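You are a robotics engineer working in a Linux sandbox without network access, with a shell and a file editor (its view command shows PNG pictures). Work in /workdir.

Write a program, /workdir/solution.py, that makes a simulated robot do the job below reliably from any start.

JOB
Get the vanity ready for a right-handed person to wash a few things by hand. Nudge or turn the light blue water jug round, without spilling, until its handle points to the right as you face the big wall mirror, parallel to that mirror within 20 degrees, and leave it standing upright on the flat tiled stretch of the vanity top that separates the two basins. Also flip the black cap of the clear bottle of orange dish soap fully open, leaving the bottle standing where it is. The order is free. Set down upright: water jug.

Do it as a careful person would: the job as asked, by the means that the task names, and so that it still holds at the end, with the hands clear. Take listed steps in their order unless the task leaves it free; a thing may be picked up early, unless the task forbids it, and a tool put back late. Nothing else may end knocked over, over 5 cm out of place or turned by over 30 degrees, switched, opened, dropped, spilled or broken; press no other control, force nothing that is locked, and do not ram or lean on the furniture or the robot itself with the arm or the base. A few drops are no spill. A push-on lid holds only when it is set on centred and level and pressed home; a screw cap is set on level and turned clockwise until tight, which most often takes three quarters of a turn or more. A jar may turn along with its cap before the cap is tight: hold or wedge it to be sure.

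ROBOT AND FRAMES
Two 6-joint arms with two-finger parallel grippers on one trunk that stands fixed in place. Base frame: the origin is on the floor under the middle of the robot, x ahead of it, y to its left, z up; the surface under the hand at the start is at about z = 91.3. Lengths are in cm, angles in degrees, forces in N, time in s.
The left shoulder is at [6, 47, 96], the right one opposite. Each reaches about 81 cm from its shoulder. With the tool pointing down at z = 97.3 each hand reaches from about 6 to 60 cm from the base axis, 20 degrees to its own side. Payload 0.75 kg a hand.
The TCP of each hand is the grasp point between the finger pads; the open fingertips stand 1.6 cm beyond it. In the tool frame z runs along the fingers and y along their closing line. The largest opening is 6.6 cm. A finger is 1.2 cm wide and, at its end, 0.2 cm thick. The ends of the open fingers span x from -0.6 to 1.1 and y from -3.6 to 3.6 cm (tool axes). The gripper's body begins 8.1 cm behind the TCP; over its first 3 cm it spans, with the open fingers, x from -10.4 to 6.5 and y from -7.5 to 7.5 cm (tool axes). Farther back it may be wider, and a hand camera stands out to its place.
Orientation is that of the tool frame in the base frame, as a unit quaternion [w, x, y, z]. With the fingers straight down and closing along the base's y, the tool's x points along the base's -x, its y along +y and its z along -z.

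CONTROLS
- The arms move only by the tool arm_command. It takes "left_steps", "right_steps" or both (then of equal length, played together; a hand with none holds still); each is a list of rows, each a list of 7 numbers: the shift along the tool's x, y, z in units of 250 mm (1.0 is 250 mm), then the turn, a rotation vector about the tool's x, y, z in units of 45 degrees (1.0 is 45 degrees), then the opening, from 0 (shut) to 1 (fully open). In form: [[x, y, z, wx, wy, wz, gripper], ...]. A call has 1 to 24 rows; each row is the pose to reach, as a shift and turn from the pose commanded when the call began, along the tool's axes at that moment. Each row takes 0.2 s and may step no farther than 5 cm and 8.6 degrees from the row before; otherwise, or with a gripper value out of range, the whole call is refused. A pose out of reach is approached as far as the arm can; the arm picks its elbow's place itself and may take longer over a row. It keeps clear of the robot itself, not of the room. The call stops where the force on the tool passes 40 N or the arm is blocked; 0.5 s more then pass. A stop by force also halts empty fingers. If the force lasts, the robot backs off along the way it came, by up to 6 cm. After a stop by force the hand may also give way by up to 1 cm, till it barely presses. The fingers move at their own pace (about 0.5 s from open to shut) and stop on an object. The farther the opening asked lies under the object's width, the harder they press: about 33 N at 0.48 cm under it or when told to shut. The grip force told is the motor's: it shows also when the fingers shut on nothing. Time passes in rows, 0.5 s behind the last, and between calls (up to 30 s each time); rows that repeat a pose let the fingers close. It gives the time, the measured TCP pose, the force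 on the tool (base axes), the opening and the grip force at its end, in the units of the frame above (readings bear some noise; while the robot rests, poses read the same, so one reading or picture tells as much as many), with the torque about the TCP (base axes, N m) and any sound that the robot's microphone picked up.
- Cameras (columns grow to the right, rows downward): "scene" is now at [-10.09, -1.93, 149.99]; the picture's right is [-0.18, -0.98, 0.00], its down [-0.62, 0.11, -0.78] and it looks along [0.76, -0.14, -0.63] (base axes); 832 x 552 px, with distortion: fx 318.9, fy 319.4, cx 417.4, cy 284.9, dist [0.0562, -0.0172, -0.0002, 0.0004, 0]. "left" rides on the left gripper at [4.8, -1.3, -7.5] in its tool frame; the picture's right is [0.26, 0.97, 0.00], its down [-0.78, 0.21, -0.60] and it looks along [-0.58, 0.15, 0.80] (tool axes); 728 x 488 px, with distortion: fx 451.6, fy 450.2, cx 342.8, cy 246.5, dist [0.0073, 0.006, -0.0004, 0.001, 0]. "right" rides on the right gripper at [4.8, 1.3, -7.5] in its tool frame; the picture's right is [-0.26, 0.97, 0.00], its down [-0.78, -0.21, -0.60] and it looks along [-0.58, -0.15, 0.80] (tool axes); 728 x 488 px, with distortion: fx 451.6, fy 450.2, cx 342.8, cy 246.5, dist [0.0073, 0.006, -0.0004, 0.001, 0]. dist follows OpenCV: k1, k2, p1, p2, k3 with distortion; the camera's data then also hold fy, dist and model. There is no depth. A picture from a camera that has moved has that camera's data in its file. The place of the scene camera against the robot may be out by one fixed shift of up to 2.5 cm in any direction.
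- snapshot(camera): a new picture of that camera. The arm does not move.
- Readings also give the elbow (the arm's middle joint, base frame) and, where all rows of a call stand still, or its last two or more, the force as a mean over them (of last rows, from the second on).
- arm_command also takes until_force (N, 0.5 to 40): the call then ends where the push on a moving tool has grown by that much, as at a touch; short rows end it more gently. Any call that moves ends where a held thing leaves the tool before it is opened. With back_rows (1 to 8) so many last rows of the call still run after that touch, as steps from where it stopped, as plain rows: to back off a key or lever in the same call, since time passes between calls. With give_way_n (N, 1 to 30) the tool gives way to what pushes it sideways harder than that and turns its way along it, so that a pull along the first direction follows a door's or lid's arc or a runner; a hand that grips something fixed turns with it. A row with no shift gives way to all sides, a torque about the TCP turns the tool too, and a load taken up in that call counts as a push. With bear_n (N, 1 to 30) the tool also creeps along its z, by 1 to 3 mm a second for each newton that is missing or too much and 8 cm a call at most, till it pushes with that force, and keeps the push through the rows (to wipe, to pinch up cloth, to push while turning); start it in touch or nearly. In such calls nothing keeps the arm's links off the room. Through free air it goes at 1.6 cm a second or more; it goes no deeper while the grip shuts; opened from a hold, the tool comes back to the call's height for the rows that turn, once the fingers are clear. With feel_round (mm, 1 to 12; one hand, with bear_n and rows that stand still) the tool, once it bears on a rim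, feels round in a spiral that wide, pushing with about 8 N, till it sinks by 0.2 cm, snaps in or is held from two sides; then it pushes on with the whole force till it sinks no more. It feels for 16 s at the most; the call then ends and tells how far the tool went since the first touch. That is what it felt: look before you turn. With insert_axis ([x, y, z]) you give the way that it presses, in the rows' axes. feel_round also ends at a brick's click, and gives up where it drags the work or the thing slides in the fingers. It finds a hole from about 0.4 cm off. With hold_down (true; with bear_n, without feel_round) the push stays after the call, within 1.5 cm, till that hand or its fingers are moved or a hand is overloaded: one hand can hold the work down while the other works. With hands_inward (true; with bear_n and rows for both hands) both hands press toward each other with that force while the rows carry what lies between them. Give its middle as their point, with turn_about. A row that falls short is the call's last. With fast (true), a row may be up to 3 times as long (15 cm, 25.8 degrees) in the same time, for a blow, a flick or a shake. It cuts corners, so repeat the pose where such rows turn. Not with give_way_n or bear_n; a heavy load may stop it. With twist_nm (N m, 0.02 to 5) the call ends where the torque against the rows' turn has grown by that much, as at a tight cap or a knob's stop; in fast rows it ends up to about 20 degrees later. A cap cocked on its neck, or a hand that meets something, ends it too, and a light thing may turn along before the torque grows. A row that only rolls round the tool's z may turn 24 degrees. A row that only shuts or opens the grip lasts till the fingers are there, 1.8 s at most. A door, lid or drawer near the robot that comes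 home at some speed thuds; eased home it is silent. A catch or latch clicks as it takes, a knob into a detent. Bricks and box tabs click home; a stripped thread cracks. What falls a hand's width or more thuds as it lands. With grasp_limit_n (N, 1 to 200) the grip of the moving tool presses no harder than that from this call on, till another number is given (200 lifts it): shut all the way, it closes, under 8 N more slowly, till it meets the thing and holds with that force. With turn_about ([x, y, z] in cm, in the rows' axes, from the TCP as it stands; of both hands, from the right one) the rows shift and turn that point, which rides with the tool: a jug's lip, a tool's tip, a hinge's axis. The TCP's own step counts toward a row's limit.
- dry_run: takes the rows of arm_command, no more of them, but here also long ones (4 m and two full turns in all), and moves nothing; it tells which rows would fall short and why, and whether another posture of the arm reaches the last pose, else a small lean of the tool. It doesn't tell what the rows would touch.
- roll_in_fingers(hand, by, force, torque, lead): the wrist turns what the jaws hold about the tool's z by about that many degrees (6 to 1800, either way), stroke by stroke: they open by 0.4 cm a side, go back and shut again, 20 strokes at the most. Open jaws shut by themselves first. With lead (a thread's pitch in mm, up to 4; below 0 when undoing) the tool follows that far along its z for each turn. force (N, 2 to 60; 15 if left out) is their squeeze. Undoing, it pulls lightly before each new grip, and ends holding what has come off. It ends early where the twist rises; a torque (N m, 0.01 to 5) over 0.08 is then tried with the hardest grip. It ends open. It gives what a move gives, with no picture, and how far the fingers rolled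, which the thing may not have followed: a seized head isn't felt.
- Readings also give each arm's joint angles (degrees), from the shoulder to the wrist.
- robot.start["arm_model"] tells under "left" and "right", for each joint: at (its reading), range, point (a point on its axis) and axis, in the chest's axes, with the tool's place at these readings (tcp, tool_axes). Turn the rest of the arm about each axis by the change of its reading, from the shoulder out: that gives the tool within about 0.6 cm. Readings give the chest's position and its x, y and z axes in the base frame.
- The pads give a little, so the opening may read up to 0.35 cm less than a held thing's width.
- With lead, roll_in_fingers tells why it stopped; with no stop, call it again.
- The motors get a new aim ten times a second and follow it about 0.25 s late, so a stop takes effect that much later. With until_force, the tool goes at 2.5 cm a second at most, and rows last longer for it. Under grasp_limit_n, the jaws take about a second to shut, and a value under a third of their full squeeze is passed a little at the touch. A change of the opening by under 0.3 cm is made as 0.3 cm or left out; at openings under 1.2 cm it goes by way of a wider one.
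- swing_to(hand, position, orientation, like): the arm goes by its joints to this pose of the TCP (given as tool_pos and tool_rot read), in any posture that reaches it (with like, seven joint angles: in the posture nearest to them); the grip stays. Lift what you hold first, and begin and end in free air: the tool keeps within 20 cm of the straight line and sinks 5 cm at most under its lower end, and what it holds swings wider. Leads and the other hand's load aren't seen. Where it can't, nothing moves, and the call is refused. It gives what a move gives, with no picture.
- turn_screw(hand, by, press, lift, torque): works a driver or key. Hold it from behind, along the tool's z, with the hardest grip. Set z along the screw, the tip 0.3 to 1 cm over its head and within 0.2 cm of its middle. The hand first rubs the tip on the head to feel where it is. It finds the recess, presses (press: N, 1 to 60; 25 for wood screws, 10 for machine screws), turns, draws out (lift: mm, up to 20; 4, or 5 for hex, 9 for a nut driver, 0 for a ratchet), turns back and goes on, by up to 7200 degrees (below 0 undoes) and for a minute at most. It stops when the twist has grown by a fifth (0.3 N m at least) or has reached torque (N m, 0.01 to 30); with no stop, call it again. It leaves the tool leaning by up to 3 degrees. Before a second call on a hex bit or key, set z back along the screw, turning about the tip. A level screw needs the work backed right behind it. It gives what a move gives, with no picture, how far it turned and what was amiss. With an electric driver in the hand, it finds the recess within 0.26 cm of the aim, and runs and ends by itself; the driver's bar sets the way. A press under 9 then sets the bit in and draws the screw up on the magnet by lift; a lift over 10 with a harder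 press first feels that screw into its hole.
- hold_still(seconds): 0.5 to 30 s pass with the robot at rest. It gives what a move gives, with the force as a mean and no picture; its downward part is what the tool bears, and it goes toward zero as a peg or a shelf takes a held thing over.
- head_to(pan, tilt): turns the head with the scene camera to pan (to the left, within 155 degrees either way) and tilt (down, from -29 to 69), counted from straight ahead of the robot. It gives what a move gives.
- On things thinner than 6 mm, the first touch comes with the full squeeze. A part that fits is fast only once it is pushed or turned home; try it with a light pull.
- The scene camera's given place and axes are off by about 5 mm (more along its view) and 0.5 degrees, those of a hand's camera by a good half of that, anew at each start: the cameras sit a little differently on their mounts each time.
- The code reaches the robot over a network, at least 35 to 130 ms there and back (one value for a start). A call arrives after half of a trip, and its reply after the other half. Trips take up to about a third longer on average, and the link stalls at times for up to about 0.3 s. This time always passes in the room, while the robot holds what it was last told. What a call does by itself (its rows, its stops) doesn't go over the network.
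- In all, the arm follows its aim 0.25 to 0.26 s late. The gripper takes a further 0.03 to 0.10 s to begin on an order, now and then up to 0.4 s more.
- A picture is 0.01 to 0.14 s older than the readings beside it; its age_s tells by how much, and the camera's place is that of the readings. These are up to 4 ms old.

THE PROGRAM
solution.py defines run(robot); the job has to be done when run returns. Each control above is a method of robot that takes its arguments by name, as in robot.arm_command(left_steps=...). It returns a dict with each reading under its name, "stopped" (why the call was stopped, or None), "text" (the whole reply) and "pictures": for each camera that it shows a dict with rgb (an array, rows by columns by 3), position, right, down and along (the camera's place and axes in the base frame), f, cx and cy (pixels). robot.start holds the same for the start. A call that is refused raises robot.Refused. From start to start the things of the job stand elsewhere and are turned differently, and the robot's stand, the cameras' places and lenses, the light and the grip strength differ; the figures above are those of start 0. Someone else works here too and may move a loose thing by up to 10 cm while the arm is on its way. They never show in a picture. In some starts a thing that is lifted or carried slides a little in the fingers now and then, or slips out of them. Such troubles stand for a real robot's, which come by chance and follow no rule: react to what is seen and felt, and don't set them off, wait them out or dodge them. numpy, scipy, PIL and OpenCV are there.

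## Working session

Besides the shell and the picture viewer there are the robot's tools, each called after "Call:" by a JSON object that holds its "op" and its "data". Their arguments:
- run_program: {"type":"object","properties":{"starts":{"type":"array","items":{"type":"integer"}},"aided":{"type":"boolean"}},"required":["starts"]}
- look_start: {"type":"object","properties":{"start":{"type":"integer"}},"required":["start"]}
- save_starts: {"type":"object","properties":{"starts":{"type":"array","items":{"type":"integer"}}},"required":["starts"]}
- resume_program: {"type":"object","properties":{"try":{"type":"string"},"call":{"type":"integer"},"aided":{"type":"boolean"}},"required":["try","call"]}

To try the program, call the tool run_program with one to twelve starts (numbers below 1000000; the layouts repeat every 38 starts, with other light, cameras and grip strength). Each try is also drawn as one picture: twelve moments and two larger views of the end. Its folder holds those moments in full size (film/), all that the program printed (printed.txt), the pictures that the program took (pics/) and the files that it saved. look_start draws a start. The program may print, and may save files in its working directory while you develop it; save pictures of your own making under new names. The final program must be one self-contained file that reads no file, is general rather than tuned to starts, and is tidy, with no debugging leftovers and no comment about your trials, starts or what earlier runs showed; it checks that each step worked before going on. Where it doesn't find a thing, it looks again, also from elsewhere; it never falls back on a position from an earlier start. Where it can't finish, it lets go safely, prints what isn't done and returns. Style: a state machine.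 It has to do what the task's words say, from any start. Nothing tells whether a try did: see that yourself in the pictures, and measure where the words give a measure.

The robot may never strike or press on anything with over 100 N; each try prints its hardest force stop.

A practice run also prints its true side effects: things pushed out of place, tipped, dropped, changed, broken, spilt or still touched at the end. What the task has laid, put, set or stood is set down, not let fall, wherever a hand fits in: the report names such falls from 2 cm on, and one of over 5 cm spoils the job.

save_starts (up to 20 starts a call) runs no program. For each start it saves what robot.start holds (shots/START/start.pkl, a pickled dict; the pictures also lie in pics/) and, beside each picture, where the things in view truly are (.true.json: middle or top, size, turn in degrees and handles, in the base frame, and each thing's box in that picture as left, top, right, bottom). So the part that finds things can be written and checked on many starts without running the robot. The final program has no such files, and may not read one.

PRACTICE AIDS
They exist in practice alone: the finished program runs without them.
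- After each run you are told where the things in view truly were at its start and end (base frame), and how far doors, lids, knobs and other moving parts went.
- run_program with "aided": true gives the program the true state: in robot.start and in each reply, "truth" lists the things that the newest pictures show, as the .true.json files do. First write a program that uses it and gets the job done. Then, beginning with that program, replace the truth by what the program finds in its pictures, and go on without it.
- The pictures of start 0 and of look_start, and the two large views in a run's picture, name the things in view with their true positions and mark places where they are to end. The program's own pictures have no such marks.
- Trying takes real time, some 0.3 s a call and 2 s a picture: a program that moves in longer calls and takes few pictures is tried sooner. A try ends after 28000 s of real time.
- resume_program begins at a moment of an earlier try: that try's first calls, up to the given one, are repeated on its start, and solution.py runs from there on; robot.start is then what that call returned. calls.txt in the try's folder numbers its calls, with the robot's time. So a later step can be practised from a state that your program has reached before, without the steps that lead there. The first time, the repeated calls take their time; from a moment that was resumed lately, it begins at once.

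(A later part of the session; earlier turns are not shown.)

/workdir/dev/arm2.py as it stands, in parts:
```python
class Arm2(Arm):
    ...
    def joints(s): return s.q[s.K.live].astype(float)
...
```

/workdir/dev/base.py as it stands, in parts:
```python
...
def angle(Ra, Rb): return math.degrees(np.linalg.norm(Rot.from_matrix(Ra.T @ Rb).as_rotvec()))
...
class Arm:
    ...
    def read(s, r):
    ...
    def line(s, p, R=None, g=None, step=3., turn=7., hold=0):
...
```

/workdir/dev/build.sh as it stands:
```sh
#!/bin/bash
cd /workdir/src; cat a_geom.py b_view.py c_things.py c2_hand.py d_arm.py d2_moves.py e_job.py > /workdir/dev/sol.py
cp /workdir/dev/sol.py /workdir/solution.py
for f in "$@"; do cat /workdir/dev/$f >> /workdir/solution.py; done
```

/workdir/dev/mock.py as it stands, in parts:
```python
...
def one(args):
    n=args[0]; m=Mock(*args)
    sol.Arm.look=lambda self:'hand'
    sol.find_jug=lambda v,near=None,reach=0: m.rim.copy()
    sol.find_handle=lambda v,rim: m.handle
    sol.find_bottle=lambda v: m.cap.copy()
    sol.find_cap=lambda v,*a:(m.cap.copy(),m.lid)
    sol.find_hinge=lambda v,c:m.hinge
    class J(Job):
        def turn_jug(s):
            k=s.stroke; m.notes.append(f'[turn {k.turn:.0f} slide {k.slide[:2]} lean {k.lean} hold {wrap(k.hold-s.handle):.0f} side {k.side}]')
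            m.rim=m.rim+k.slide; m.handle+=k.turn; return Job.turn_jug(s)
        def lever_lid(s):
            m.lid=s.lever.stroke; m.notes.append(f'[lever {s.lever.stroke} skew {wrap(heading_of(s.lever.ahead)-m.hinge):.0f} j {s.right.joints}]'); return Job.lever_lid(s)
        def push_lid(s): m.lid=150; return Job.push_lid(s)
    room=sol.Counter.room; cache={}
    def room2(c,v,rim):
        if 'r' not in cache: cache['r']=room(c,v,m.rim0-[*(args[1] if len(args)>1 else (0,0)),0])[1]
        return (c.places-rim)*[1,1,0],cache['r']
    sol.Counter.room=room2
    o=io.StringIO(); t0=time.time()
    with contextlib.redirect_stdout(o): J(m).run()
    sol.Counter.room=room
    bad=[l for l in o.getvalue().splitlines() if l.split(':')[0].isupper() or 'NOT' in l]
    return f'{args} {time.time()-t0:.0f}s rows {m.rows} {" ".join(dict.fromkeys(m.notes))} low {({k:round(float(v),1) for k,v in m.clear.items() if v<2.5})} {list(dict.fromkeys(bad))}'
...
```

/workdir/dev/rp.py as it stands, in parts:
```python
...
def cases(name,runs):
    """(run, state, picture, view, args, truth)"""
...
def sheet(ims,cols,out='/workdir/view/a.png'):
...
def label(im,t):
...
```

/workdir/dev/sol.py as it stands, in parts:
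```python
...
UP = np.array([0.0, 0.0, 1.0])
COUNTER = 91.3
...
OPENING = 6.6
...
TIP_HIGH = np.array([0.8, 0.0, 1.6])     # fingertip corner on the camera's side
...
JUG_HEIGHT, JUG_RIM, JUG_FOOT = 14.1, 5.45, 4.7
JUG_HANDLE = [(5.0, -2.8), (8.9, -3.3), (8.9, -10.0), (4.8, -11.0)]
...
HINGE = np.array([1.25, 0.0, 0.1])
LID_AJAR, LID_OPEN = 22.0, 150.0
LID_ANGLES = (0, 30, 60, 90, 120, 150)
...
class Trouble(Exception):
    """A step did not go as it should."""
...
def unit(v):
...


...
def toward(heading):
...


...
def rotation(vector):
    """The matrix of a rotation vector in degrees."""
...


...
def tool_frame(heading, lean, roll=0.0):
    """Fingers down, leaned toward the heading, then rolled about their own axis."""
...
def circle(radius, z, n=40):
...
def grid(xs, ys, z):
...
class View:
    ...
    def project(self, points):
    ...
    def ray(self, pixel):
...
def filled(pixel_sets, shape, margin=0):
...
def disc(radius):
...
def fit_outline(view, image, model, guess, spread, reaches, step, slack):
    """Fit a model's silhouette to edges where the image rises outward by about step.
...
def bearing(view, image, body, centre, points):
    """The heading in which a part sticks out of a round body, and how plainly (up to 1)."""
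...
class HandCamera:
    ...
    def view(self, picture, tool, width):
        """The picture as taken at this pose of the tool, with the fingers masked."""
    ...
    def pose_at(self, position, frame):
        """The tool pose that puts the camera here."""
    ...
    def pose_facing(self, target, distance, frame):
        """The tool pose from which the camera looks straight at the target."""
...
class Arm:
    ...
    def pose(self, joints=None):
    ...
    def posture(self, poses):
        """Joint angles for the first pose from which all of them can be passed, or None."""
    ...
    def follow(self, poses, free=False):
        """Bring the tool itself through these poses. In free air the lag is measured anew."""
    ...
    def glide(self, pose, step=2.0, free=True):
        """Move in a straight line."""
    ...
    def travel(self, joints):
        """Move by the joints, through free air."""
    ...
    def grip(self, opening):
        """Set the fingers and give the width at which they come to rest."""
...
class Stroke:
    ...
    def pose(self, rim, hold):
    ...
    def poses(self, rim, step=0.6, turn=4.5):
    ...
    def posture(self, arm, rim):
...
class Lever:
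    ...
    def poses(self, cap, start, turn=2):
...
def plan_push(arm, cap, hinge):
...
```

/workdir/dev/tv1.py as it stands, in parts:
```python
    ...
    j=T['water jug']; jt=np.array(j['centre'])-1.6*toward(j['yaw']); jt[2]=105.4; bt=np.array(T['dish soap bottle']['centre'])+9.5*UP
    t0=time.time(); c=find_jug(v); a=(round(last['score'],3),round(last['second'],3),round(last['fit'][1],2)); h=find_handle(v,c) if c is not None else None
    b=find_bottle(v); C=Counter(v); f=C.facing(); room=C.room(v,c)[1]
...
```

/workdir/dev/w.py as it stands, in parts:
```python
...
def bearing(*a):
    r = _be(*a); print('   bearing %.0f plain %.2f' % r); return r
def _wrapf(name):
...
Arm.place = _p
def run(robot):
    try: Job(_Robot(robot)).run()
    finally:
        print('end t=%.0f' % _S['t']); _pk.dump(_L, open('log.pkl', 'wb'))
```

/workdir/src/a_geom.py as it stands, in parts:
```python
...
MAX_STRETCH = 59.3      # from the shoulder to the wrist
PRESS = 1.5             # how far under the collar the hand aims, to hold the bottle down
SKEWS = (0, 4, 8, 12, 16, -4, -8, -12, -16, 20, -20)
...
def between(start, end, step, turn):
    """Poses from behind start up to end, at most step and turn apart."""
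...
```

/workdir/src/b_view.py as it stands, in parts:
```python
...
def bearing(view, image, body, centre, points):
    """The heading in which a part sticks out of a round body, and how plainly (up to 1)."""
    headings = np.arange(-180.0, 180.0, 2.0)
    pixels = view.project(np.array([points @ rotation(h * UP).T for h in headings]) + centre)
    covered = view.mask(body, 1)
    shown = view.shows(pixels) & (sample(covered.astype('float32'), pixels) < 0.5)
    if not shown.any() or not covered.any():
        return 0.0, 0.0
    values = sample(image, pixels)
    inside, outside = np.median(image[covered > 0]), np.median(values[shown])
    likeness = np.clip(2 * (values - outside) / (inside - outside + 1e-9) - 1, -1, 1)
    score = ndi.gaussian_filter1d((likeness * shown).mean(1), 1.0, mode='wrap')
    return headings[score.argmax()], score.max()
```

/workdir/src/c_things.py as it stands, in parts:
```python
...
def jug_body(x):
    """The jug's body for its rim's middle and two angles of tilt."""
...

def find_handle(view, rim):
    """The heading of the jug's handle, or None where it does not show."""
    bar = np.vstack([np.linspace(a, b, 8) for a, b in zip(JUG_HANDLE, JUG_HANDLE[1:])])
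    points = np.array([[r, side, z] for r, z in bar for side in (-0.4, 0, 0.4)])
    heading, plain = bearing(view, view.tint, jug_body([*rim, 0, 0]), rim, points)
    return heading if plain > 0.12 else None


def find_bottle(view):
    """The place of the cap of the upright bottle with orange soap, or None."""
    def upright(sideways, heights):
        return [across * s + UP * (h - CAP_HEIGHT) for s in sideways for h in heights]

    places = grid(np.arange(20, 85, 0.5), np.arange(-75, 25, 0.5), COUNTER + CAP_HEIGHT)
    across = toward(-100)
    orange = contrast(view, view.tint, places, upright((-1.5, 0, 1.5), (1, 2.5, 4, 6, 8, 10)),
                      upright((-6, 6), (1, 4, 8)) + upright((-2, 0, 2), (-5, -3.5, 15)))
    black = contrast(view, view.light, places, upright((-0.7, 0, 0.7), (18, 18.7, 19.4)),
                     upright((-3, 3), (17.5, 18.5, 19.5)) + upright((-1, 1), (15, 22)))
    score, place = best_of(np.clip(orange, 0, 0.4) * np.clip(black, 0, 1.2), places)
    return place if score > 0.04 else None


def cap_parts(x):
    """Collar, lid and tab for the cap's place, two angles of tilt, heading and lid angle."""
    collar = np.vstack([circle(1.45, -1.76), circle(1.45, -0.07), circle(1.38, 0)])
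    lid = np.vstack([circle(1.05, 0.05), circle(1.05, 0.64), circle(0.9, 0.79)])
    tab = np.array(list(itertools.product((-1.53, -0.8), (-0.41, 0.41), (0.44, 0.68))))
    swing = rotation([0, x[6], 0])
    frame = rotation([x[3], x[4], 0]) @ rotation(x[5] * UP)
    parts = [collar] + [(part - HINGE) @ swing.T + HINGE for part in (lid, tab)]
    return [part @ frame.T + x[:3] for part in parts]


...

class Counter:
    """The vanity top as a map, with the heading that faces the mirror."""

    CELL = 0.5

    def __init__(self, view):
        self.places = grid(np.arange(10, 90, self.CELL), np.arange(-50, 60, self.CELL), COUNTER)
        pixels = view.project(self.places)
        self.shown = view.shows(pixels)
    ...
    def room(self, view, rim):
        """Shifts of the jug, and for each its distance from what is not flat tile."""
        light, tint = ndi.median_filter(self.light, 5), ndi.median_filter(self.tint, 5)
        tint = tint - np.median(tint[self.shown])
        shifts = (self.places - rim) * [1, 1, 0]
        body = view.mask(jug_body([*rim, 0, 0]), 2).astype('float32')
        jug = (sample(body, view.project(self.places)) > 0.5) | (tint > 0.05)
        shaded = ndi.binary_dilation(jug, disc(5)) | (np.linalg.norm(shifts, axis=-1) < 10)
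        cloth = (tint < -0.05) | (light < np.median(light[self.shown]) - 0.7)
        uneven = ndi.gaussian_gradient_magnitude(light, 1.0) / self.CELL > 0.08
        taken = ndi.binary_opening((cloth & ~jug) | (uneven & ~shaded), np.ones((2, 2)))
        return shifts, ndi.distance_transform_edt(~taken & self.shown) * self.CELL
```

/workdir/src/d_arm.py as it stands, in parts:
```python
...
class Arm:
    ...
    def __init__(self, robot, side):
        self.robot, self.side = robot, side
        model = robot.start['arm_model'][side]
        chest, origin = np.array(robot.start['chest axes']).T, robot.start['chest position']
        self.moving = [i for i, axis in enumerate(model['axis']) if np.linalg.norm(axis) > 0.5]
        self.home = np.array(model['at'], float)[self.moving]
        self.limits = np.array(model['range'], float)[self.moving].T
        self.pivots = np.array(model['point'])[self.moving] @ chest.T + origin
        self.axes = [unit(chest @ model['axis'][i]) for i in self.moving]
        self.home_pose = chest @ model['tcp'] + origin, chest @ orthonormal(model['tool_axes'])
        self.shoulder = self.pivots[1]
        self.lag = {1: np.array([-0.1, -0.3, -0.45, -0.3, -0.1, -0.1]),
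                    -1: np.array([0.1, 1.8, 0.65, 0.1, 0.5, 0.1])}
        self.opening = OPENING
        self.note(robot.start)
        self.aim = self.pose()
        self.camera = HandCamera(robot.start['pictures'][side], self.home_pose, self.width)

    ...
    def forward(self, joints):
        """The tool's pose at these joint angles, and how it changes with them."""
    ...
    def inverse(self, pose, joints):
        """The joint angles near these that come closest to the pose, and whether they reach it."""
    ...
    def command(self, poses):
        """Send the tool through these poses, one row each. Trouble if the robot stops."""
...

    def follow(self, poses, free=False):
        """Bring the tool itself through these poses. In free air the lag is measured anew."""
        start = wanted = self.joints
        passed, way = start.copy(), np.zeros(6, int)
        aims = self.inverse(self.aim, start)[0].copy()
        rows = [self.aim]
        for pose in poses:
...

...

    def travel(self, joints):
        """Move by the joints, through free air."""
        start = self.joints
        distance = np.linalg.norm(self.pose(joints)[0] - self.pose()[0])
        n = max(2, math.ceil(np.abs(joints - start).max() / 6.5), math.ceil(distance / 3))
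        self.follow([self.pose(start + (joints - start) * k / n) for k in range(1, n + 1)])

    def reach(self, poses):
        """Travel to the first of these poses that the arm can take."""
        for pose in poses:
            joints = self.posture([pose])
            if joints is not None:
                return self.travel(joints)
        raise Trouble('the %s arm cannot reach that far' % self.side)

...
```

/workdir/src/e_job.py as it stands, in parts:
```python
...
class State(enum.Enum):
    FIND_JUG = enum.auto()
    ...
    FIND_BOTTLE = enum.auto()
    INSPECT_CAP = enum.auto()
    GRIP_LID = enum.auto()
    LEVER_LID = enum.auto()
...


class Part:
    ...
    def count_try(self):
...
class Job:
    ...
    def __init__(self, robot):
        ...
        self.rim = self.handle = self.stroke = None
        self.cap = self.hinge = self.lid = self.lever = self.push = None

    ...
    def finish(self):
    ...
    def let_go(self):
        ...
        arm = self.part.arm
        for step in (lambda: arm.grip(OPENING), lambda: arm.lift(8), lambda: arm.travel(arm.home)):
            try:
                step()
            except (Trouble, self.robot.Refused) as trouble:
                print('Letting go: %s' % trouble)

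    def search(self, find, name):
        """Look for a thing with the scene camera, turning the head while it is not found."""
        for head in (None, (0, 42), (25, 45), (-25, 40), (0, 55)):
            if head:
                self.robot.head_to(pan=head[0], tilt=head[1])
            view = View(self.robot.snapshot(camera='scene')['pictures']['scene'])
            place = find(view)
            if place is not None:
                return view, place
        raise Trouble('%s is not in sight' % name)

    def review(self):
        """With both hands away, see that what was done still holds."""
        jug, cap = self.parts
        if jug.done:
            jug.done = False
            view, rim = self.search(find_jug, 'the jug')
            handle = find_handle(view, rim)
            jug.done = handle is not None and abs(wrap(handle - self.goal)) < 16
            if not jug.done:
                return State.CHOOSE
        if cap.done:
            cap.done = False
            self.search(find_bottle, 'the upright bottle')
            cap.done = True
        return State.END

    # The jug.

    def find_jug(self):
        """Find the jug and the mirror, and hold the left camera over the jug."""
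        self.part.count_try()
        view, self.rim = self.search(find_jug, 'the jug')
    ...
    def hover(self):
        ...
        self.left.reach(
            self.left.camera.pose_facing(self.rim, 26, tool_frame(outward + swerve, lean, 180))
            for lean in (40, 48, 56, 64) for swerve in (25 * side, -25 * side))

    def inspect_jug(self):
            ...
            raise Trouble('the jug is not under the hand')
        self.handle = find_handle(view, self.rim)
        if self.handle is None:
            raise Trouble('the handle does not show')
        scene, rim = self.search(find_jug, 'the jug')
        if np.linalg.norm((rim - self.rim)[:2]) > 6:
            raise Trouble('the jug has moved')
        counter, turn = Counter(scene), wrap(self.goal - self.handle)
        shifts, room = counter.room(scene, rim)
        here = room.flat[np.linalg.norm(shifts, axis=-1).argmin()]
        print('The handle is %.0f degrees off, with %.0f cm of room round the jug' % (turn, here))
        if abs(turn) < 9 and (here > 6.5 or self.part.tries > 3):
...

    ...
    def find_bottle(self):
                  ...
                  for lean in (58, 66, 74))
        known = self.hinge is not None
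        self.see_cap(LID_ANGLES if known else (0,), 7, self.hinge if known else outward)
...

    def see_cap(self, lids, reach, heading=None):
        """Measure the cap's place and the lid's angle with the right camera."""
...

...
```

View /workdir/view/a.png

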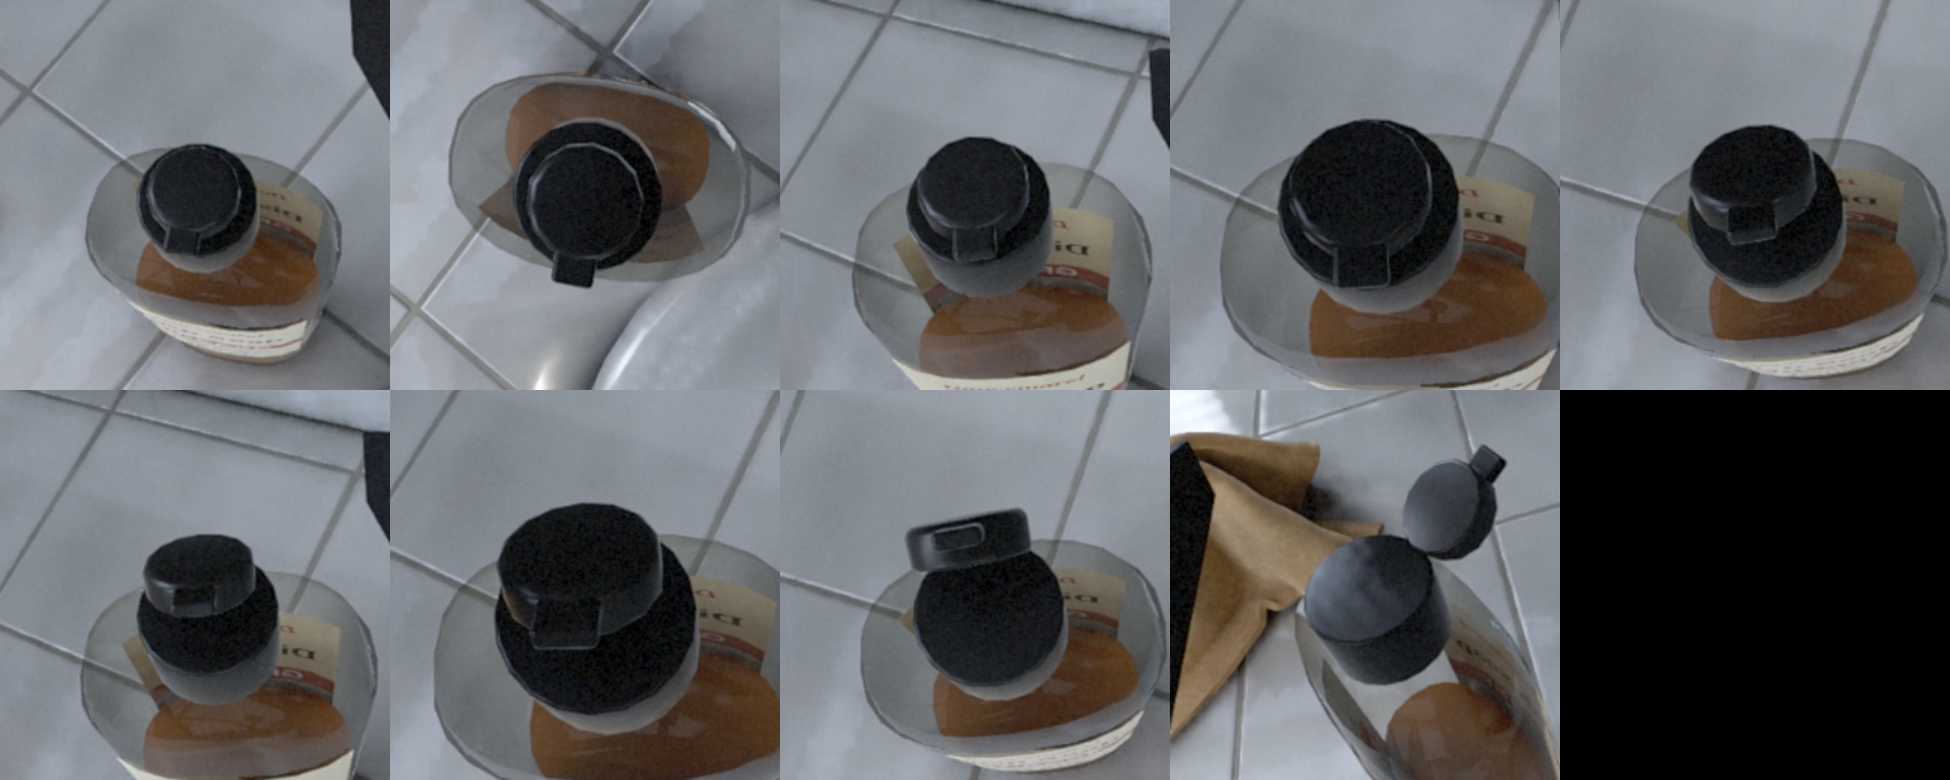

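```bash
cd /workdir/src; python3 - <<'E'
s=open('c_things.py').read()
old=s[s.index('def cap_parts('):s.index('class Counter:')]
new='''def cap_parts(view, x):
    """Collar, lid and tab for the cap's place, two angles of tilt, heading and lid angle.

    Seen steeply, the collar's glossy side is bright, and only its top counts.
    """
    steep = unit(view.position - x[:3])[2] > 0.8
    collar = np.vstack([circle(1.45, -0.1 if steep else -1.76), circle(1.45, -0.07), circle(1.38, 0)])
    lid = np.vstack([circle(1.05, 0.05), circle(1.05, 0.64), circle(0.9, 0.79)])
    tab = np.array(list(itertools.product((-1.53, -0.8), (-0.41, 0.41), (0.44, 0.68))))
    swing = rotation([0, x[6], 0])
    frame = rotation([x[3], x[4], 0]) @ rotation(x[5] * UP)
    parts = [collar] + [(part - HINGE) @ swing.T + HINGE for part in (lid, tab)]
    return [part @ frame.T + x[:3] for part in parts]


def scan_cap(view, near, heading, lid, reach):
    """The place within reach of near where the picture is most like the dark cap, and how like."""
    light = np.where(view.usable, view.light, np.median(view.light[view.usable > 0]) - 0.3)
    light = light.astype('float32')
    rows, columns = np.indices(light.shape)
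    distance = np.linalg.norm(near - view.position)
    middle = view.project(near)
    far = np.hypot(columns - middle[0], rows - middle[1]) > view.focal[0] * reach / distance
    best = (-1.0, near)
    for shift in np.linspace(-1, 1, 7) * min(reach, 0.3 * distance):
        place = near + shift * unit(near - view.position)
        parts = cap_parts(view, [*place, 0, 0, heading, lid])
        shapes = [view.project(part) - middle for part in parts]
        half = int(min(max(np.abs(shape).max() for shape in shapes), 250) * 1.2) + 6
        body = filled([shape + half for shape in shapes], (2 * half + 1, 2 * half + 1))
        band = disc(max(2, round(0.25 * view.focal[0] / (distance + shift))))
        around, border = cv2.dilate(body, band) - body, body - cv2.erode(body, band)
        kernel = around / around.sum() - (border / border.sum() + body / body.sum()) / 2
        score = cv2.filter2D(light, -1, kernel.astype('float32'), borderType=cv2.BORDER_REPLICATE)
        score[far] = -1.0
        row, column = np.unravel_index(score.argmax(), score.shape)
        if score[row, column] > best[0]:
            depth = (place - view.position) @ view.axes[:, 2]
            best = (score[row, column], view.position + depth * view.ray((column, row)))
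    return best


def find_cap(view, near, heading, lids, reach):
    """The cap's place and lid angle, or None; lids are the angles that it may have."""
    def fit(x, reaches):
        return fit_outline(view, view.light, lambda x: cap_parts(view, x), x,
                           [2, 2, 2, 1.5, 1.5, 3, 10], reaches, 0.25, 1.2)

    (score, place), lid = max(((scan_cap(view, near, heading, lid, reach), lid) for lid in lids),
                              key=lambda scan: scan[0][0])
    if score < 0.2:
        return None
    x, share = fit([*place, 0, 0, heading, lid], (12, 6, 3, 2))
    return (x[:3], x[6]) if share > 0.45 else None


def find_hinge(view, cap):
    """The heading from the tab to the hinge of a shut cap seen from above, or None."""
    tab = grid((-1.42, -1.46, -1.5), np.linspace(-0.4, 0.4, 9), 0.68).reshape(-1, 3)
    heading, plain = bearing(view, view.light, cap_parts(view, [*cap, 0, 0, 0, 0])[:1], cap, tab)
    return heading if plain > 0.2 else None


'''
s=s.replace(old,new)
open('c_things.py','w').write(s)
E
cd ../dev; bash build.sh; cat > tv8.py <<'E'
from rp import *
_fit=sol.fit_outline; fits=[]
def fo(*a,**k):
    r=_fit(*a,**k); fits.append(r); return r
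sol.fit_outline=fo
ims=[]
for run,st,cam,pic,v,args,T in cases('find_cap',eval(sys.argv[1])):
    if len(sys.argv)>2 and st not in sys.argv[2:]: continue
    near,heading,lids,reach=args
    true=T['dish soap bottle lid']['now'] if T else 0
    if st!='check_lid': lids=(true,)
    fits.clear(); seen=find_cap(v,near,heading,lids,reach); x,sh=fits[-1]
    print(run,st,true,x,'%.2f'%sh,'cos %.2f'%unit(v.position-x[:3])[2])
    im=(255*(pic['rgb']/255.)**.6).astype('uint8')
    for part in cap_parts(v,x): cv2.polylines(im,[cv2.convexHull((v.project(part)*16).astype('int32'))],True,(255,0,0),1,cv2.LINE_AA,4)
    c=v.project(x[:3]).astype(int); ims.append(np.pad(im,((200,200),(200,200),(0,0)))[c[1]+70:c[1]+330,c[0]+70:c[0]+330])
sheet([cv2.resize(i,None,fx=1.3,fy=1.3) for i in ims],5)
E
python3 tv8.py [16]
```

```text
016_start0 find_bottle -0.0 [ 57.9  -26.53 111.3    1.25  -0.5   23.9   -0.  ] 0.94 cos 0.93
016_start0 find_bottle -0.0 [ 57.75 -26.17 110.85   0.26  -0.91  27.15   2.12] 0.85 cos 0.99
016_start0 grip_lid -0.0 [ 57.77 -26.69 111.27   2.27   0.78  29.94  -1.1 ] 0.93 cos 0.84
016_start0 grip_lid -0.0 [ 57.58 -26.78 111.2    0.27  -0.98  28.83  -0.  ] 0.92 cos 0.90
016_start0 inspect_cap 29.5 [ 57.6  -26.33 111.04  -0.42  -1.62  30.41  32.18] 0.88 cos 0.93
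016_start0 grip_lid 29.5 [ 57.74 -26.87 111.23   0.48   0.74  31.03  25.41] 0.89 cos 0.86
016_start0 grip_lid 29.5 [ 57.6  -26.93 111.16   0.47  -0.28  27.74  28.12] 0.99 cos 0.92
016_start0 inspect_cap 63.5 [ 57.63 -26.45 111.23   0.17  -0.64  26.45  61.11] 0.83 cos 0.94
016_start0 check_lid 150.0 [ 57.99 -26.6  110.7    1.06  -0.84  27.81 153.35] 0.61 cos 0.73
```

View /workdir/view/a.png

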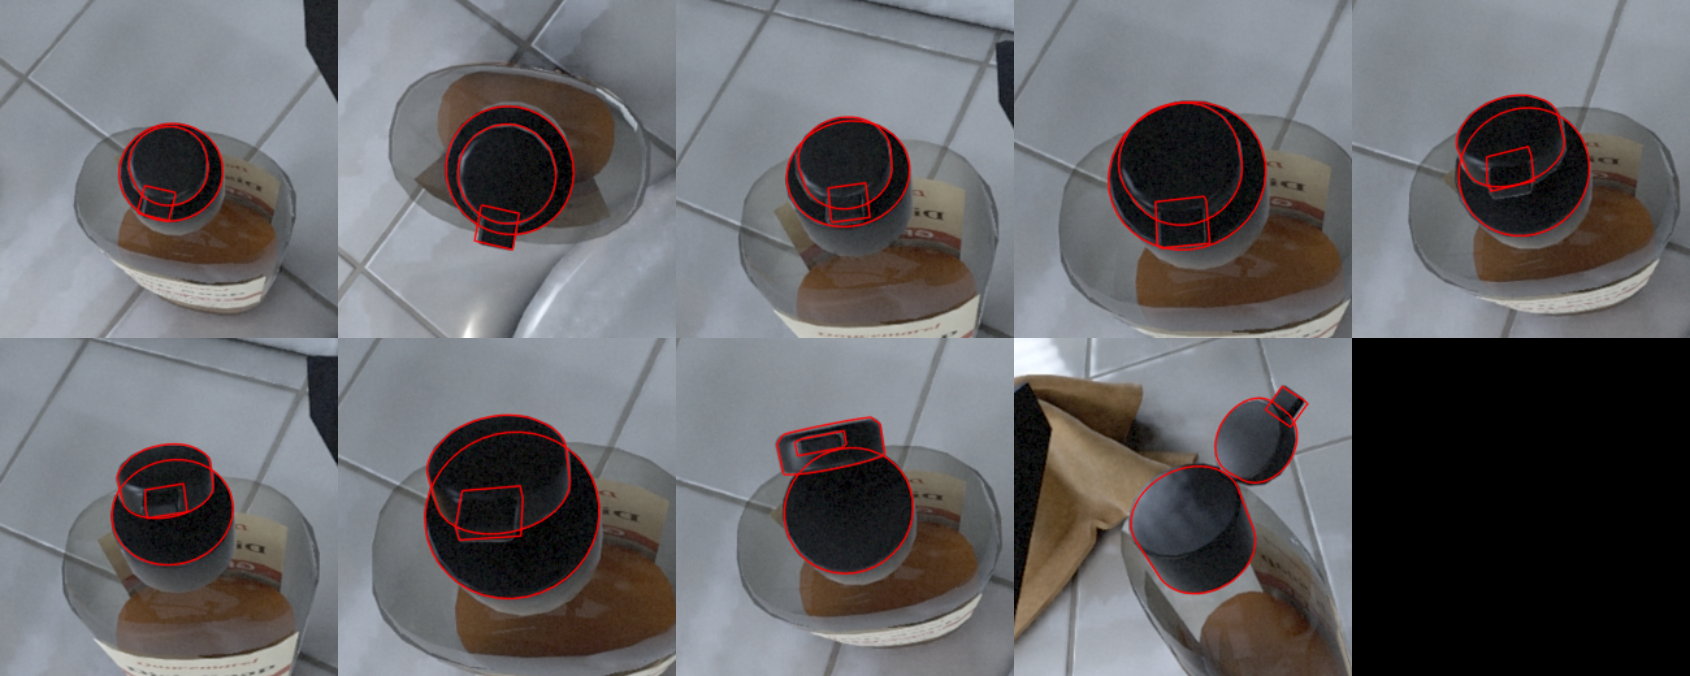

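```bash
cd /workdir/src; python3 - <<'E'
s=open('c_things.py').read()
old=s[s.index('def find_handle('):s.index('def find_bottle(')]
new='''def find_handle(*sights):
    """The handle's heading from the (view, rim) that shows it best, or None."""
    bar = np.vstack([np.linspace(a, b, 8) for a, b in zip(JUG_HANDLE, JUG_HANDLE[1:])])
    points = np.array([[r, side, z] for r, z in bar for side in (-0.4, 0, 0.4)])
    plain, heading = max(bearing(view, view.tint, jug_body([*rim, 0, 0]), rim, points)
                         for view, rim in sights)
    return heading if plain > 0.12 else None


'''
s=s.replace(old,new)
s=s.replace("heading, plain = bearing(view, view.light","plain, heading = bearing(view, view.light")
s=s.replace('''        taken = ndi.binary_opening((cloth & ~jug) | (uneven & ~shaded), np.ones((2, 2)))
        return shifts, ndi.distance_transform_edt(~taken & self.shown) * self.CELL
''','''        patches = ndi.label(ndi.binary_opening((cloth & ~jug) | (uneven & ~shaded), disc(1)))[0]
        taken = (patches > 0) & (np.bincount(patches.ravel())[patches] * self.CELL ** 2 > 10)
        return shifts, ndi.distance_transform_edt(~taken & self.shown) * self.CELL
''')
s=s.replace("        shifts = (self.places - rim) * [1, 1, 0]\n","""        sight = rim - JUG_HEIGHT * UP - view.position
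        shifts = self.places - view.position - sight * (COUNTER - view.position[2]) / sight[2]
""")
open('c_things.py','w').write(s)
s=open('b_view.py').read()
s=s.replace('"""The heading in which a part sticks out of a round body, and how plainly (up to 1)."""','"""How plainly (up to 1) a part sticks out of a round body, and in which heading."""')
s=s.replace("return headings[score.argmax()], score.max()","return score.max(), headings[score.argmax()]")
open('b_view.py','w').write(s)
s=open('e_job.py').read()
s=s.replace("    INSPECT_CAP = enum.auto()\n","")
s=s.replace("handle = find_handle(view, rim)","handle = find_handle((view, rim))")
s=s.replace("pose_facing(self.rim, 26,","pose_facing(self.rim, 30,")
s=s.replace('''        self.handle = find_handle(view, self.rim)
        if self.handle is None:
            raise Trouble('the handle does not show')
        scene, rim = self.search(find_jug, 'the jug')
        if np.linalg.norm((rim - self.rim)[:2]) > 6:
            raise Trouble('the jug has moved')
''','''        scene, rim = self.search(find_jug, 'the jug')
        if np.linalg.norm((rim - self.rim)[:2]) > 6:
            raise Trouble('the jug has moved')
        self.handle = find_handle((view, self.rim), (scene, rim))
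        if self.handle is None:
            raise Trouble('the handle does not show')
''')
old=s[s.index("        known = self.hinge is not None"):s.index("    def see_cap(")]
new='''        if self.lid >= LID_AJAR:
            self.see_cap(LID_ANGLES, 7)
            return State.CHECK_LID
        self.see_cap((0,), 7, outward)
        arm.reach(arm.camera.pose_at(self.cap + 13.5 * UP + beyond * toward(outward),
                                     tool_frame(outward + swerve, lean, 180))
                  for beyond in (1.5, 0.5, -0.5, -2) for lean in (42, 48, 54, 58))
        hinge = find_hinge(self.see_cap((0,), 3.5, outward), self.cap)
        if hinge is not None:
            self.hinge = hinge
            return State.GRIP_LID
        if self.hinge is None:
            raise Trouble("the lid's tab does not show")
        return State.CHECK_LID

'''
s=s.replace(old,new)
s=s.replace("self.cap = self.hinge = self.lid = self.lever = self.push = None","self.cap = self.hinge = self.lever = None\n        self.lid = 0.0")
old=s[s.index("        arm.grip(OPENING)\n        return State.INSPECT_CAP"):s.index("def run(robot):\n    Job")]
new='''        arm.grip(OPENING)
        self.withdraw()
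        return State.CHECK_LID

    def withdraw(self):
        place, frame = self.right.pose()
        self.right.glide((place + 3.5 * UP - 3 * toward(self.hinge), frame), step=1)

    def push_lid(self):
        """Slip the shut fingertips under the lid and sweep it round to its stop."""
        self.part.count_try()
        arm = self.right
        push = plan_push(arm, self.cap, self.hinge)
        arm.travel(push.posture(arm, self.cap))
        self.see_cap((self.lid,), 3)
        front = push.front(self.cap)
        arm.place(TIP_HIGH, front, push.frame, 0.5)
        arm.grip(0)
        arm.place(TIP_HIGH, front, push.frame, 0.15)
        arm.follow(push.poses(self.cap))
        self.withdraw()
        arm.grip(OPENING)
        return State.CHECK_LID

    def check_lid(self):
        """Measure the lid's angle from the side, and choose what it needs next."""
        arm = self.right
        middle = self.cap + 1.3 * toward(self.hinge)
        arm.reach(arm.camera.pose_facing(middle, 15, tool_frame(self.hinge + swerve, lean, 180))
                  for swerve in (65, 55, 45, -55, 35, -45, -35) for lean in (84, 78))
        self.see_cap(LID_ANGLES, 3.5)
        print('The lid stands at %.0f degrees' % self.lid)
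        if self.lid > LID_OPEN - 5:
            return self.finish()
        return State.GRIP_LID if self.lid < LID_AJAR else State.PUSH_LID


'''
s=s.replace(old,new)
open('e_job.py','w').write(s)
s=open('../dev/w.py').read()
s=s.replace("'   bearing %.0f plain %.2f' % r","'   bearing plain %.2f at %.0f' % r")
open('../dev/w.py','w').write(s)
s=open('../dev/mock.py').read()
s=s.replace("lambda v,rim: m.handle","lambda *a: m.handle")
open('../dev/mock.py','w').write(s)
E
cd ../dev; bash build.sh w.py; python3 tv7.py [16]; cp ../view/a.png ../view/b.png; sed -i 's/find_handle(v,c)/find_handle((v,c))/; s/last\[.b.\]\[1\]/last["b"][0]/' tv1.py; python3 tv1.py >/dev/null;  sed -i 's/Pool(4)/Pool(2)/' mock.py; OMP_NUM_THREADS=1 python3 mock.py "[(n,) for n in (0,1,2,12,14,23,24,16,30,37)]"
```

```text
(0,) 3s rows 410 [turn 166 slide [ 0.2 -0.7] lean 0 hold -90 side -90] [lever 34 skew 4 j [ 17.2   6.   96.9  44.2  19.2 130.9]] low {'check_lid': 0.0, 'push_lid': 1.3} []
(1,) 3s rows 360 [turn 70 slide [ 0.1 -1. ] lean 0 hold -90 side 90] [lever 32 skew 0 j [ 10.1  11.8  90.3  52.3  20.7 122.2]] low {'check_lid': 0.0, 'push_lid': 0.8} []
(2,) 3s rows 350 [turn 99 slide [-0.2  0.9] lean 0 hold -90 side 90] [lever 34 skew 0 j [ 11.7   3.1 100.6  48.4  19.7 126.1]] low {'check_lid': 0.0, 'push_lid': 1.0} []
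(12,) 3s rows 392 [turn -109 slide [-0.4  0.8] lean 0 hold 130 side -90] [lever 28 skew 0 j [ 16.8  13.9  87.7  38.7  16.3 137.9]] low {'check_lid': 0.0, 'push_lid': 0.4} []
(14,) 3s rows 423 [turn 135 slide [ 1.  -0.4] lean 0 hold -90 side -90] [lever 34 skew 0 j [  3.4  10.9  90.6  54.3  27.3 117.7]] low {'check_lid': 0.0, 'push_lid': 0.8} []
(23,) 3s rows 382 [turn -68 slide [1.4 1. ] lean 0 hold 90 side -90] [lever 34 skew 12 j [ 20.6  10.3  91.6  49.1  23.1 124.5]] low {'check_lid': 0.0, 'push_lid': 0.9} []
(24,) 3s rows 372 [turn -102 slide [ 3.1 -0.3] lean 0 hold 90 side -90] [lever 34 skew 0 j [  3.8   1.9 102.1  58.   25.6 113.6]] low {'check_lid': 0.0, 'push_lid': 1.0} []
(16,) 3s rows 412 [turn -179 slide [-11.7  -5.7] lean 24 hold 70 side -90] [lever 34 skew 0 j [ 11.7   3.1 100.7  48.5  19.6 125.9]] low {'check_lid': 0.0, 'push_lid': 1.3} []
(30,) 3s rows 414 [turn 135 slide [-7.5  2.9] lean 24 hold -90 side -90] [lever 34 skew 4 j [ 17.2   6.   96.9  44.2  19.2 130.9]] low {'check_lid': 0.0, 'push_lid': 1.2} []
(37,) 4s rows 416 [turn -166 slide [-11.9  -4.4] lean 36 hold 70 side -90] [lever 28 skew 0 j [ 16.8  13.9  87.7  38.7  16.3 137.9]] low {'check_lid': 0.0, 'push_lid': 0.2} []
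```

View /workdir/view/a.png

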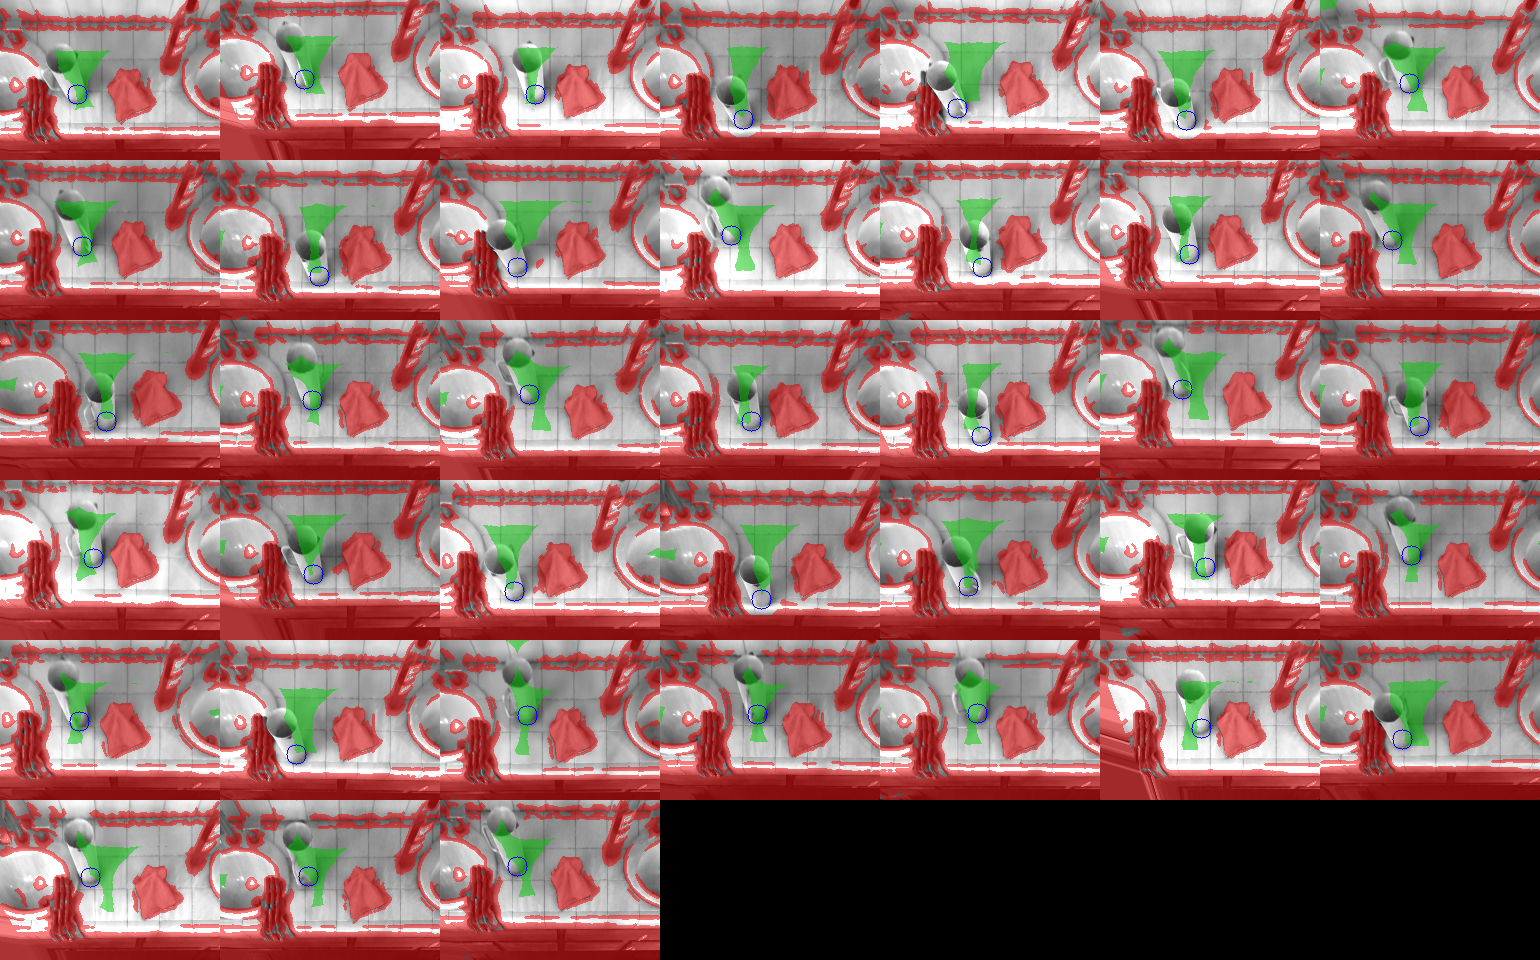

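```bash
cd /workdir/src; python3 - <<'E'
s=open('d_arm.py').read()
old=s[s.index("    def travel(self, joints):"):s.index("    def reach(")]
new='''    def travel(self, joints):
        """Move by the joints, through free air, in an arch that keeps the fingers high."""
        start, first, last = self.joints, self.pose()[0], self.pose(joints)[0]
        n = max(2, math.ceil(np.abs(joints - start).max() / 6.5),
                math.ceil(np.linalg.norm(last - first) / 3))
        poses = []
        for share in np.arange(1, n + 1) / n:
            place, frame = self.pose(start + (joints - start) * share)
            arch = first[2] + (last - first)[2] * share + min(n / 3, 3) * math.sin(math.pi * share)
            poses.append((place + UP * max(0, arch - place[2]), frame))
        self.follow(poses)

'''
s=s.replace(old,new)
open('d_arm.py','w').write(s)
E
cd ../dev; bash build.sh w.py; OMP_NUM_THREADS=1 python3 mock.py | sed 's/\[lever[^]]*\]\]//'
```

```text
(0,) 3s rows 411 [turn 166 slide [ 0.2 -0.7] lean 0 hold -90 side -90]  low {'check_lid': 1.5} []
(1,) 4s rows 358 [turn 70 slide [ 0.1 -1. ] lean 0 hold -90 side 90]  low {'check_lid': 2.0} []
(2,) 3s rows 352 [turn 99 slide [-0.2  0.9] lean 0 hold -90 side 90]  low {'check_lid': 1.8} []
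(3,) 3s rows 404 [turn -78 slide [1.3 0.3] lean 0 hold 90 side -90]  low {'check_lid': 1.5} []
(4,) 3s rows 396 [turn 48 slide [ 2.9 -3.2] lean 0 hold 90 side 90]  low {'check_lid': 1.8} []
(5,) 3s rows 378 [turn -152 slide [1.3 0.3] lean 0 hold 90 side -90]  low {'check_lid': 1.5} []
(6,) 4s rows 408 [turn 153 slide [ 0.2 -0.8] lean 24 hold -110 side -90]  low {'check_lid': 1.8} []
(7,) 3s rows 348 [turn 55 slide [-0.2 -0.3] lean 0 hold -90 side 90]  low {'check_lid': 1.5} []
(8,) 3s rows 396 [turn -65 slide [1.1 0.1] lean 0 hold 90 side -90]  low {'check_lid': 1.8} []
(9,) 3s rows 387 [turn -54 slide [ 1.  -0.6] lean 0 hold 90 side -90]  low {'check_lid': 1.8} []
(10,) 3s rows 360 [turn 125 slide [ 0.7 -0.5] lean 0 hold -50 side 90]  low {'check_lid': 1.5} []
(11,) 4s rows 443 [turn -109 slide [1.5 1.2] lean 0 hold 130 side -90]  low {'check_lid': 1.9} []
(12,) 4s rows 396 [turn -109 slide [-0.4  0.8] lean 0 hold 130 side -90]  low {'check_lid': 2.1} []
(13,) 3s rows 362 [turn -87 slide [ 0.4 -0.8] lean 0 hold -110 side 90]  low {'check_lid': 1.5} []
(14,) 4s rows 424 [turn 135 slide [ 1.  -0.4] lean 0 hold -90 side -90]  low {'check_lid': 1.9} []
(15,) 4s rows 369 [turn -41 slide [0.1 0.1] lean 0 hold -130 side 90]  short check_lid low {'check_lid': 1.8} []
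(16,) 4s rows 410 [turn -179 slide [-11.7  -5.7] lean 24 hold 70 side -90]  low {'check_lid': 1.6} []
(17,) 3s rows 394 [turn -68 slide [0.1 1. ] lean 0 hold 90 side -90]  low {'check_lid': 1.6} []
(18,) 3s rows 416 [turn -115 slide [0.6 0.3] lean 0 hold 90 side -90]  low {'check_lid': 1.8} []
(19,) 3s rows 393 [turn 47 slide [-0.9 -1.7] lean 0 hold -90 side -90]  low {'check_lid': 1.9} []
(20,) 3s rows 376 [turn -175 slide [1.2 1.3] lean 0 hold 90 side -90]  low {'check_lid': 1.6} []
(21,) 4s rows 412 [turn 141 slide [-2.5  5.1] lean 12 hold -70 side -90]  low {'check_lid': 2.0} []
(22,) 3s rows 429 [turn 178 slide [ 0.2 -0. ] lean 0 hold -70 side -90]  low {'check_lid': 2.0} []
(23,) 4s rows 381 [turn -68 slide [1.4 1. ] lean 0 hold 90 side -90]  low {'check_lid': 1.3} []
(24,) 3s rows 372 [turn -102 slide [ 3.1 -0.3] lean 0 hold 90 side -90]  low {'check_lid': 1.7} []
(25,) 3s rows 390 [turn 40 slide [1.2 0.6] lean 0 hold 90 side 90]  low {'check_lid': 1.8} []
(26,) 4s rows 503 [turn -88 slide [-3.5  3.6] lean 0 hold 90 side 90] [turn -88 slide [0. 0.] lean 0 hold 130 side -90]  low {'check_lid': 2.0} []
(27,) 4s rows 410 [turn -147 slide [-8.   1.5] lean 12 hold 90 side -90]  low {'check_lid': 1.6} []
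(28,) 3s rows 342 [turn 86 slide [-0.1 -0.2] lean 0 hold -90 side 90]  low {'check_lid': 1.3} []
(29,) 3s rows 367 [turn -120 slide [-0.1  0. ] lean 0 hold 90 side -90]  low {'check_lid': 1.5} []
(30,) 3s rows 415 [turn 135 slide [-7.5  2.9] lean 24 hold -90 side -90]  low {'check_lid': 1.6} []
(31,) 3s rows 389 [turn 99 slide [-4.  -0.1] lean 24 hold -130 side -90]  low {'check_lid': 1.8} []
(32,) 9s rows 496 short grip_jug [turn 72 slide [-9.2  5.4] lean -24 hold -50 side 90] short turn_jug jump grip_jug 23 [turn 72 slide [0. 0.] lean 0 hold -90 side 90] jump turn_jug 37 jump turn_jug 21 short inspect_jug  low {'grip_jug': 0.0, 'turn_jug': 0.0, 'inspect_jug': 0.1, 'check_lid': 1.6} []
(33,) 3s rows 405 [turn -85 slide [-0.1  4.4] lean 12 hold 130 side -90]  low {'check_lid': 1.8} []
(34,) 3s rows 368 [turn -56 slide [ 0.  -3.2] lean 0 hold 90 side -90]  low {'check_lid': 1.8} []
(35,) 5s rows 390 [turn -92 slide [-0.7 -1.1] lean 24 hold -110 side 90] short turn_jug jump turn_jug 22 short inspect_jug  low {'turn_jug': 0.0, 'inspect_jug': 0.0, 'check_lid': 1.7} []
(36,) 6s rows 395 short grip_jug [turn 107 slide [-0.1 -0.4] lean 12 hold -110 side -90] short turn_jug jump turn_jug 39 short inspect_jug  low {'grip_jug': 0.0, 'turn_jug': 0.0, 'inspect_jug': 0.0, 'check_lid': 1.7} []
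(37,) 6s rows 437 short grip_jug [turn -166 slide [-11.9  -4.4] lean 36 hold 70 side -90] short turn_jug jump turn_jug 39 jump turn_jug 22 short inspect_jug  low {'grip_jug': 0.0, 'turn_jug': 0.0, 'inspect_jug': 0.0, 'check_lid': 2.0} []
```

```bash
cd /workdir/src; python3 - <<'E'
s=open('d_arm.py').read()
old=s[s.index("    def follow(self, poses"):s.index("    def reach(")]
new='''    def drive(self, path, free=False):
        """Bring the joints themselves along this path. In free air their lag is measured anew."""
        start = self.joints
        passed, way = start.copy(), np.zeros(6, int)
        aims = self.inverse(self.aim, start)[0].copy()
        rows = [self.aim]
        for wanted in path:
            for j, change in enumerate(wanted - passed):
                if abs(change) > 0.08 or change * way[j] > 0:
                    way[j], passed[j] = np.sign(change), wanted[j]
                    aims[j] = wanted[j] - self.lag[way[j]][j]
            rows += between(rows[-1], self.pose(aims), 4.8, 8.3)
        self.command(rows[1:] + rows[-1:])
        for j in np.flatnonzero(way) if free else ():
            miss = self.joints[j] - aims[j] - self.lag[way[j]][j]
            if (self.joints[j] - start[j]) * way[j] > 0.15 or miss * way[j] < 0:
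                self.lag[way[j]][j] += 0.5 * np.clip(miss, -1, 1)

    def follow(self, poses, free=False):
        """Bring the tool through these poses."""
        path = [self.joints]
        for pose in poses:
            path.append(self.inverse(pose, path[-1])[0])
        self.drive(path[1:], free)

    def glide(self, pose, step=2.0, free=True):
        """Move in a straight line."""
        self.follow(between(self.pose(), pose, step, 5.0), free)

    def travel(self, joints):
        """Move by the joints through free air, with the shoulder raising the way to an arch."""
        start, first, last = self.joints, self.pose()[0], self.pose(joints)[0]
        n = max(2, math.ceil(np.abs(joints - start).max() / 6.5),
                math.ceil(np.linalg.norm(last - first) / 3))
        path = []
        for share in np.arange(1, n + 1) / n:
            path.append(start + (joints - start) * share)
            (place, _), jacobian = self.forward(path[-1])
            arch = first[2] + (last - first)[2] * share + min(n / 3, 3) * math.sin(math.pi * share)
            path[-1][1] += max(0, arch - place[2]) / jacobian[2, 1]
        self.drive(path)

'''
s=s.replace(old,new)
s=s.replace("        self.pivots = np.array","        self.limits[0, 2] = STRAIGHT_ELBOW\n        self.pivots = np.array")
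open('d_arm.py','w').write(s)
s=open('a_geom.py').read()
s=s.replace("PRESS = 1.5 ","STRAIGHT_ELBOW = 24.0   # the least angle that the elbow is asked to take\nPRESS = 1.5 ")
open('a_geom.py','w').write(s)
E
cd ../dev; bash build.sh w.py; OMP_NUM_THREADS=1 python3 mock.py "[(n,) for n in (0,1,2,12,14,15,23,24,16,30,32,35,36,37)]" | sed 's/\[lever[^]]*\]\]//'
```

```text
(0,) 3s rows 412 [turn 166 slide [ 0.2 -0.7] lean 0 hold -90 side -90]  low {'check_lid': 1.7} []
(1,) 2s rows 359 [turn 70 slide [ 0.1 -1. ] lean 0 hold -90 side 90]  low {} []
(2,) 3s rows 355 [turn 99 slide [-0.2  0.9] lean 0 hold -90 side 90]  low {'check_lid': 2.2} []
(12,) 3s rows 398 [turn -109 slide [-0.4  0.8] lean 0 hold 130 side -90]  low {'push_lid': 2.1} []
(14,) 3s rows 419 [turn 135 slide [ 1.  -0.4] lean 0 hold -90 side -90]  low {} []
(15,) 3s rows 371 [turn -41 slide [0.1 0.1] lean 0 hold -130 side 90]  low {} []
(23,) 3s rows 378 [turn -68 slide [1.4 1. ] lean 0 hold 90 side -90]  low {'check_lid': 1.4} []
(24,) 3s rows 369 [turn -102 slide [ 3.1 -0.3] lean 0 hold 90 side -90]  low {'check_lid': 1.9} []
(16,) 3s rows 412 [turn -179 slide [-11.7  -5.7] lean 24 hold 70 side -90]  low {'check_lid': 1.8} []
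(30,) 4s rows 414 [turn 135 slide [-7.5  2.9] lean 24 hold -90 side -90]  low {'check_lid': 1.7} []
(32,) 3s rows 477 [turn 72 slide [-9.2  5.4] lean -24 hold -50 side 90] [turn 72 slide [0. 0.] lean 0 hold -90 side 90]  low {'check_lid': 1.7} []
(35,) 3s rows 378 [turn -92 slide [-0.7 -1.1] lean 24 hold -110 side 90]  low {'check_lid': 1.8} []
(36,) 3s rows 392 [turn 107 slide [-0.1 -0.4] lean 12 hold -110 side -90]  low {'check_lid': 1.8} []
(37,) 4s rows 420 [turn -166 slide [-11.9  -4.4] lean 36 hold 70 side -90]  low {'push_lid': 2.1} []
```

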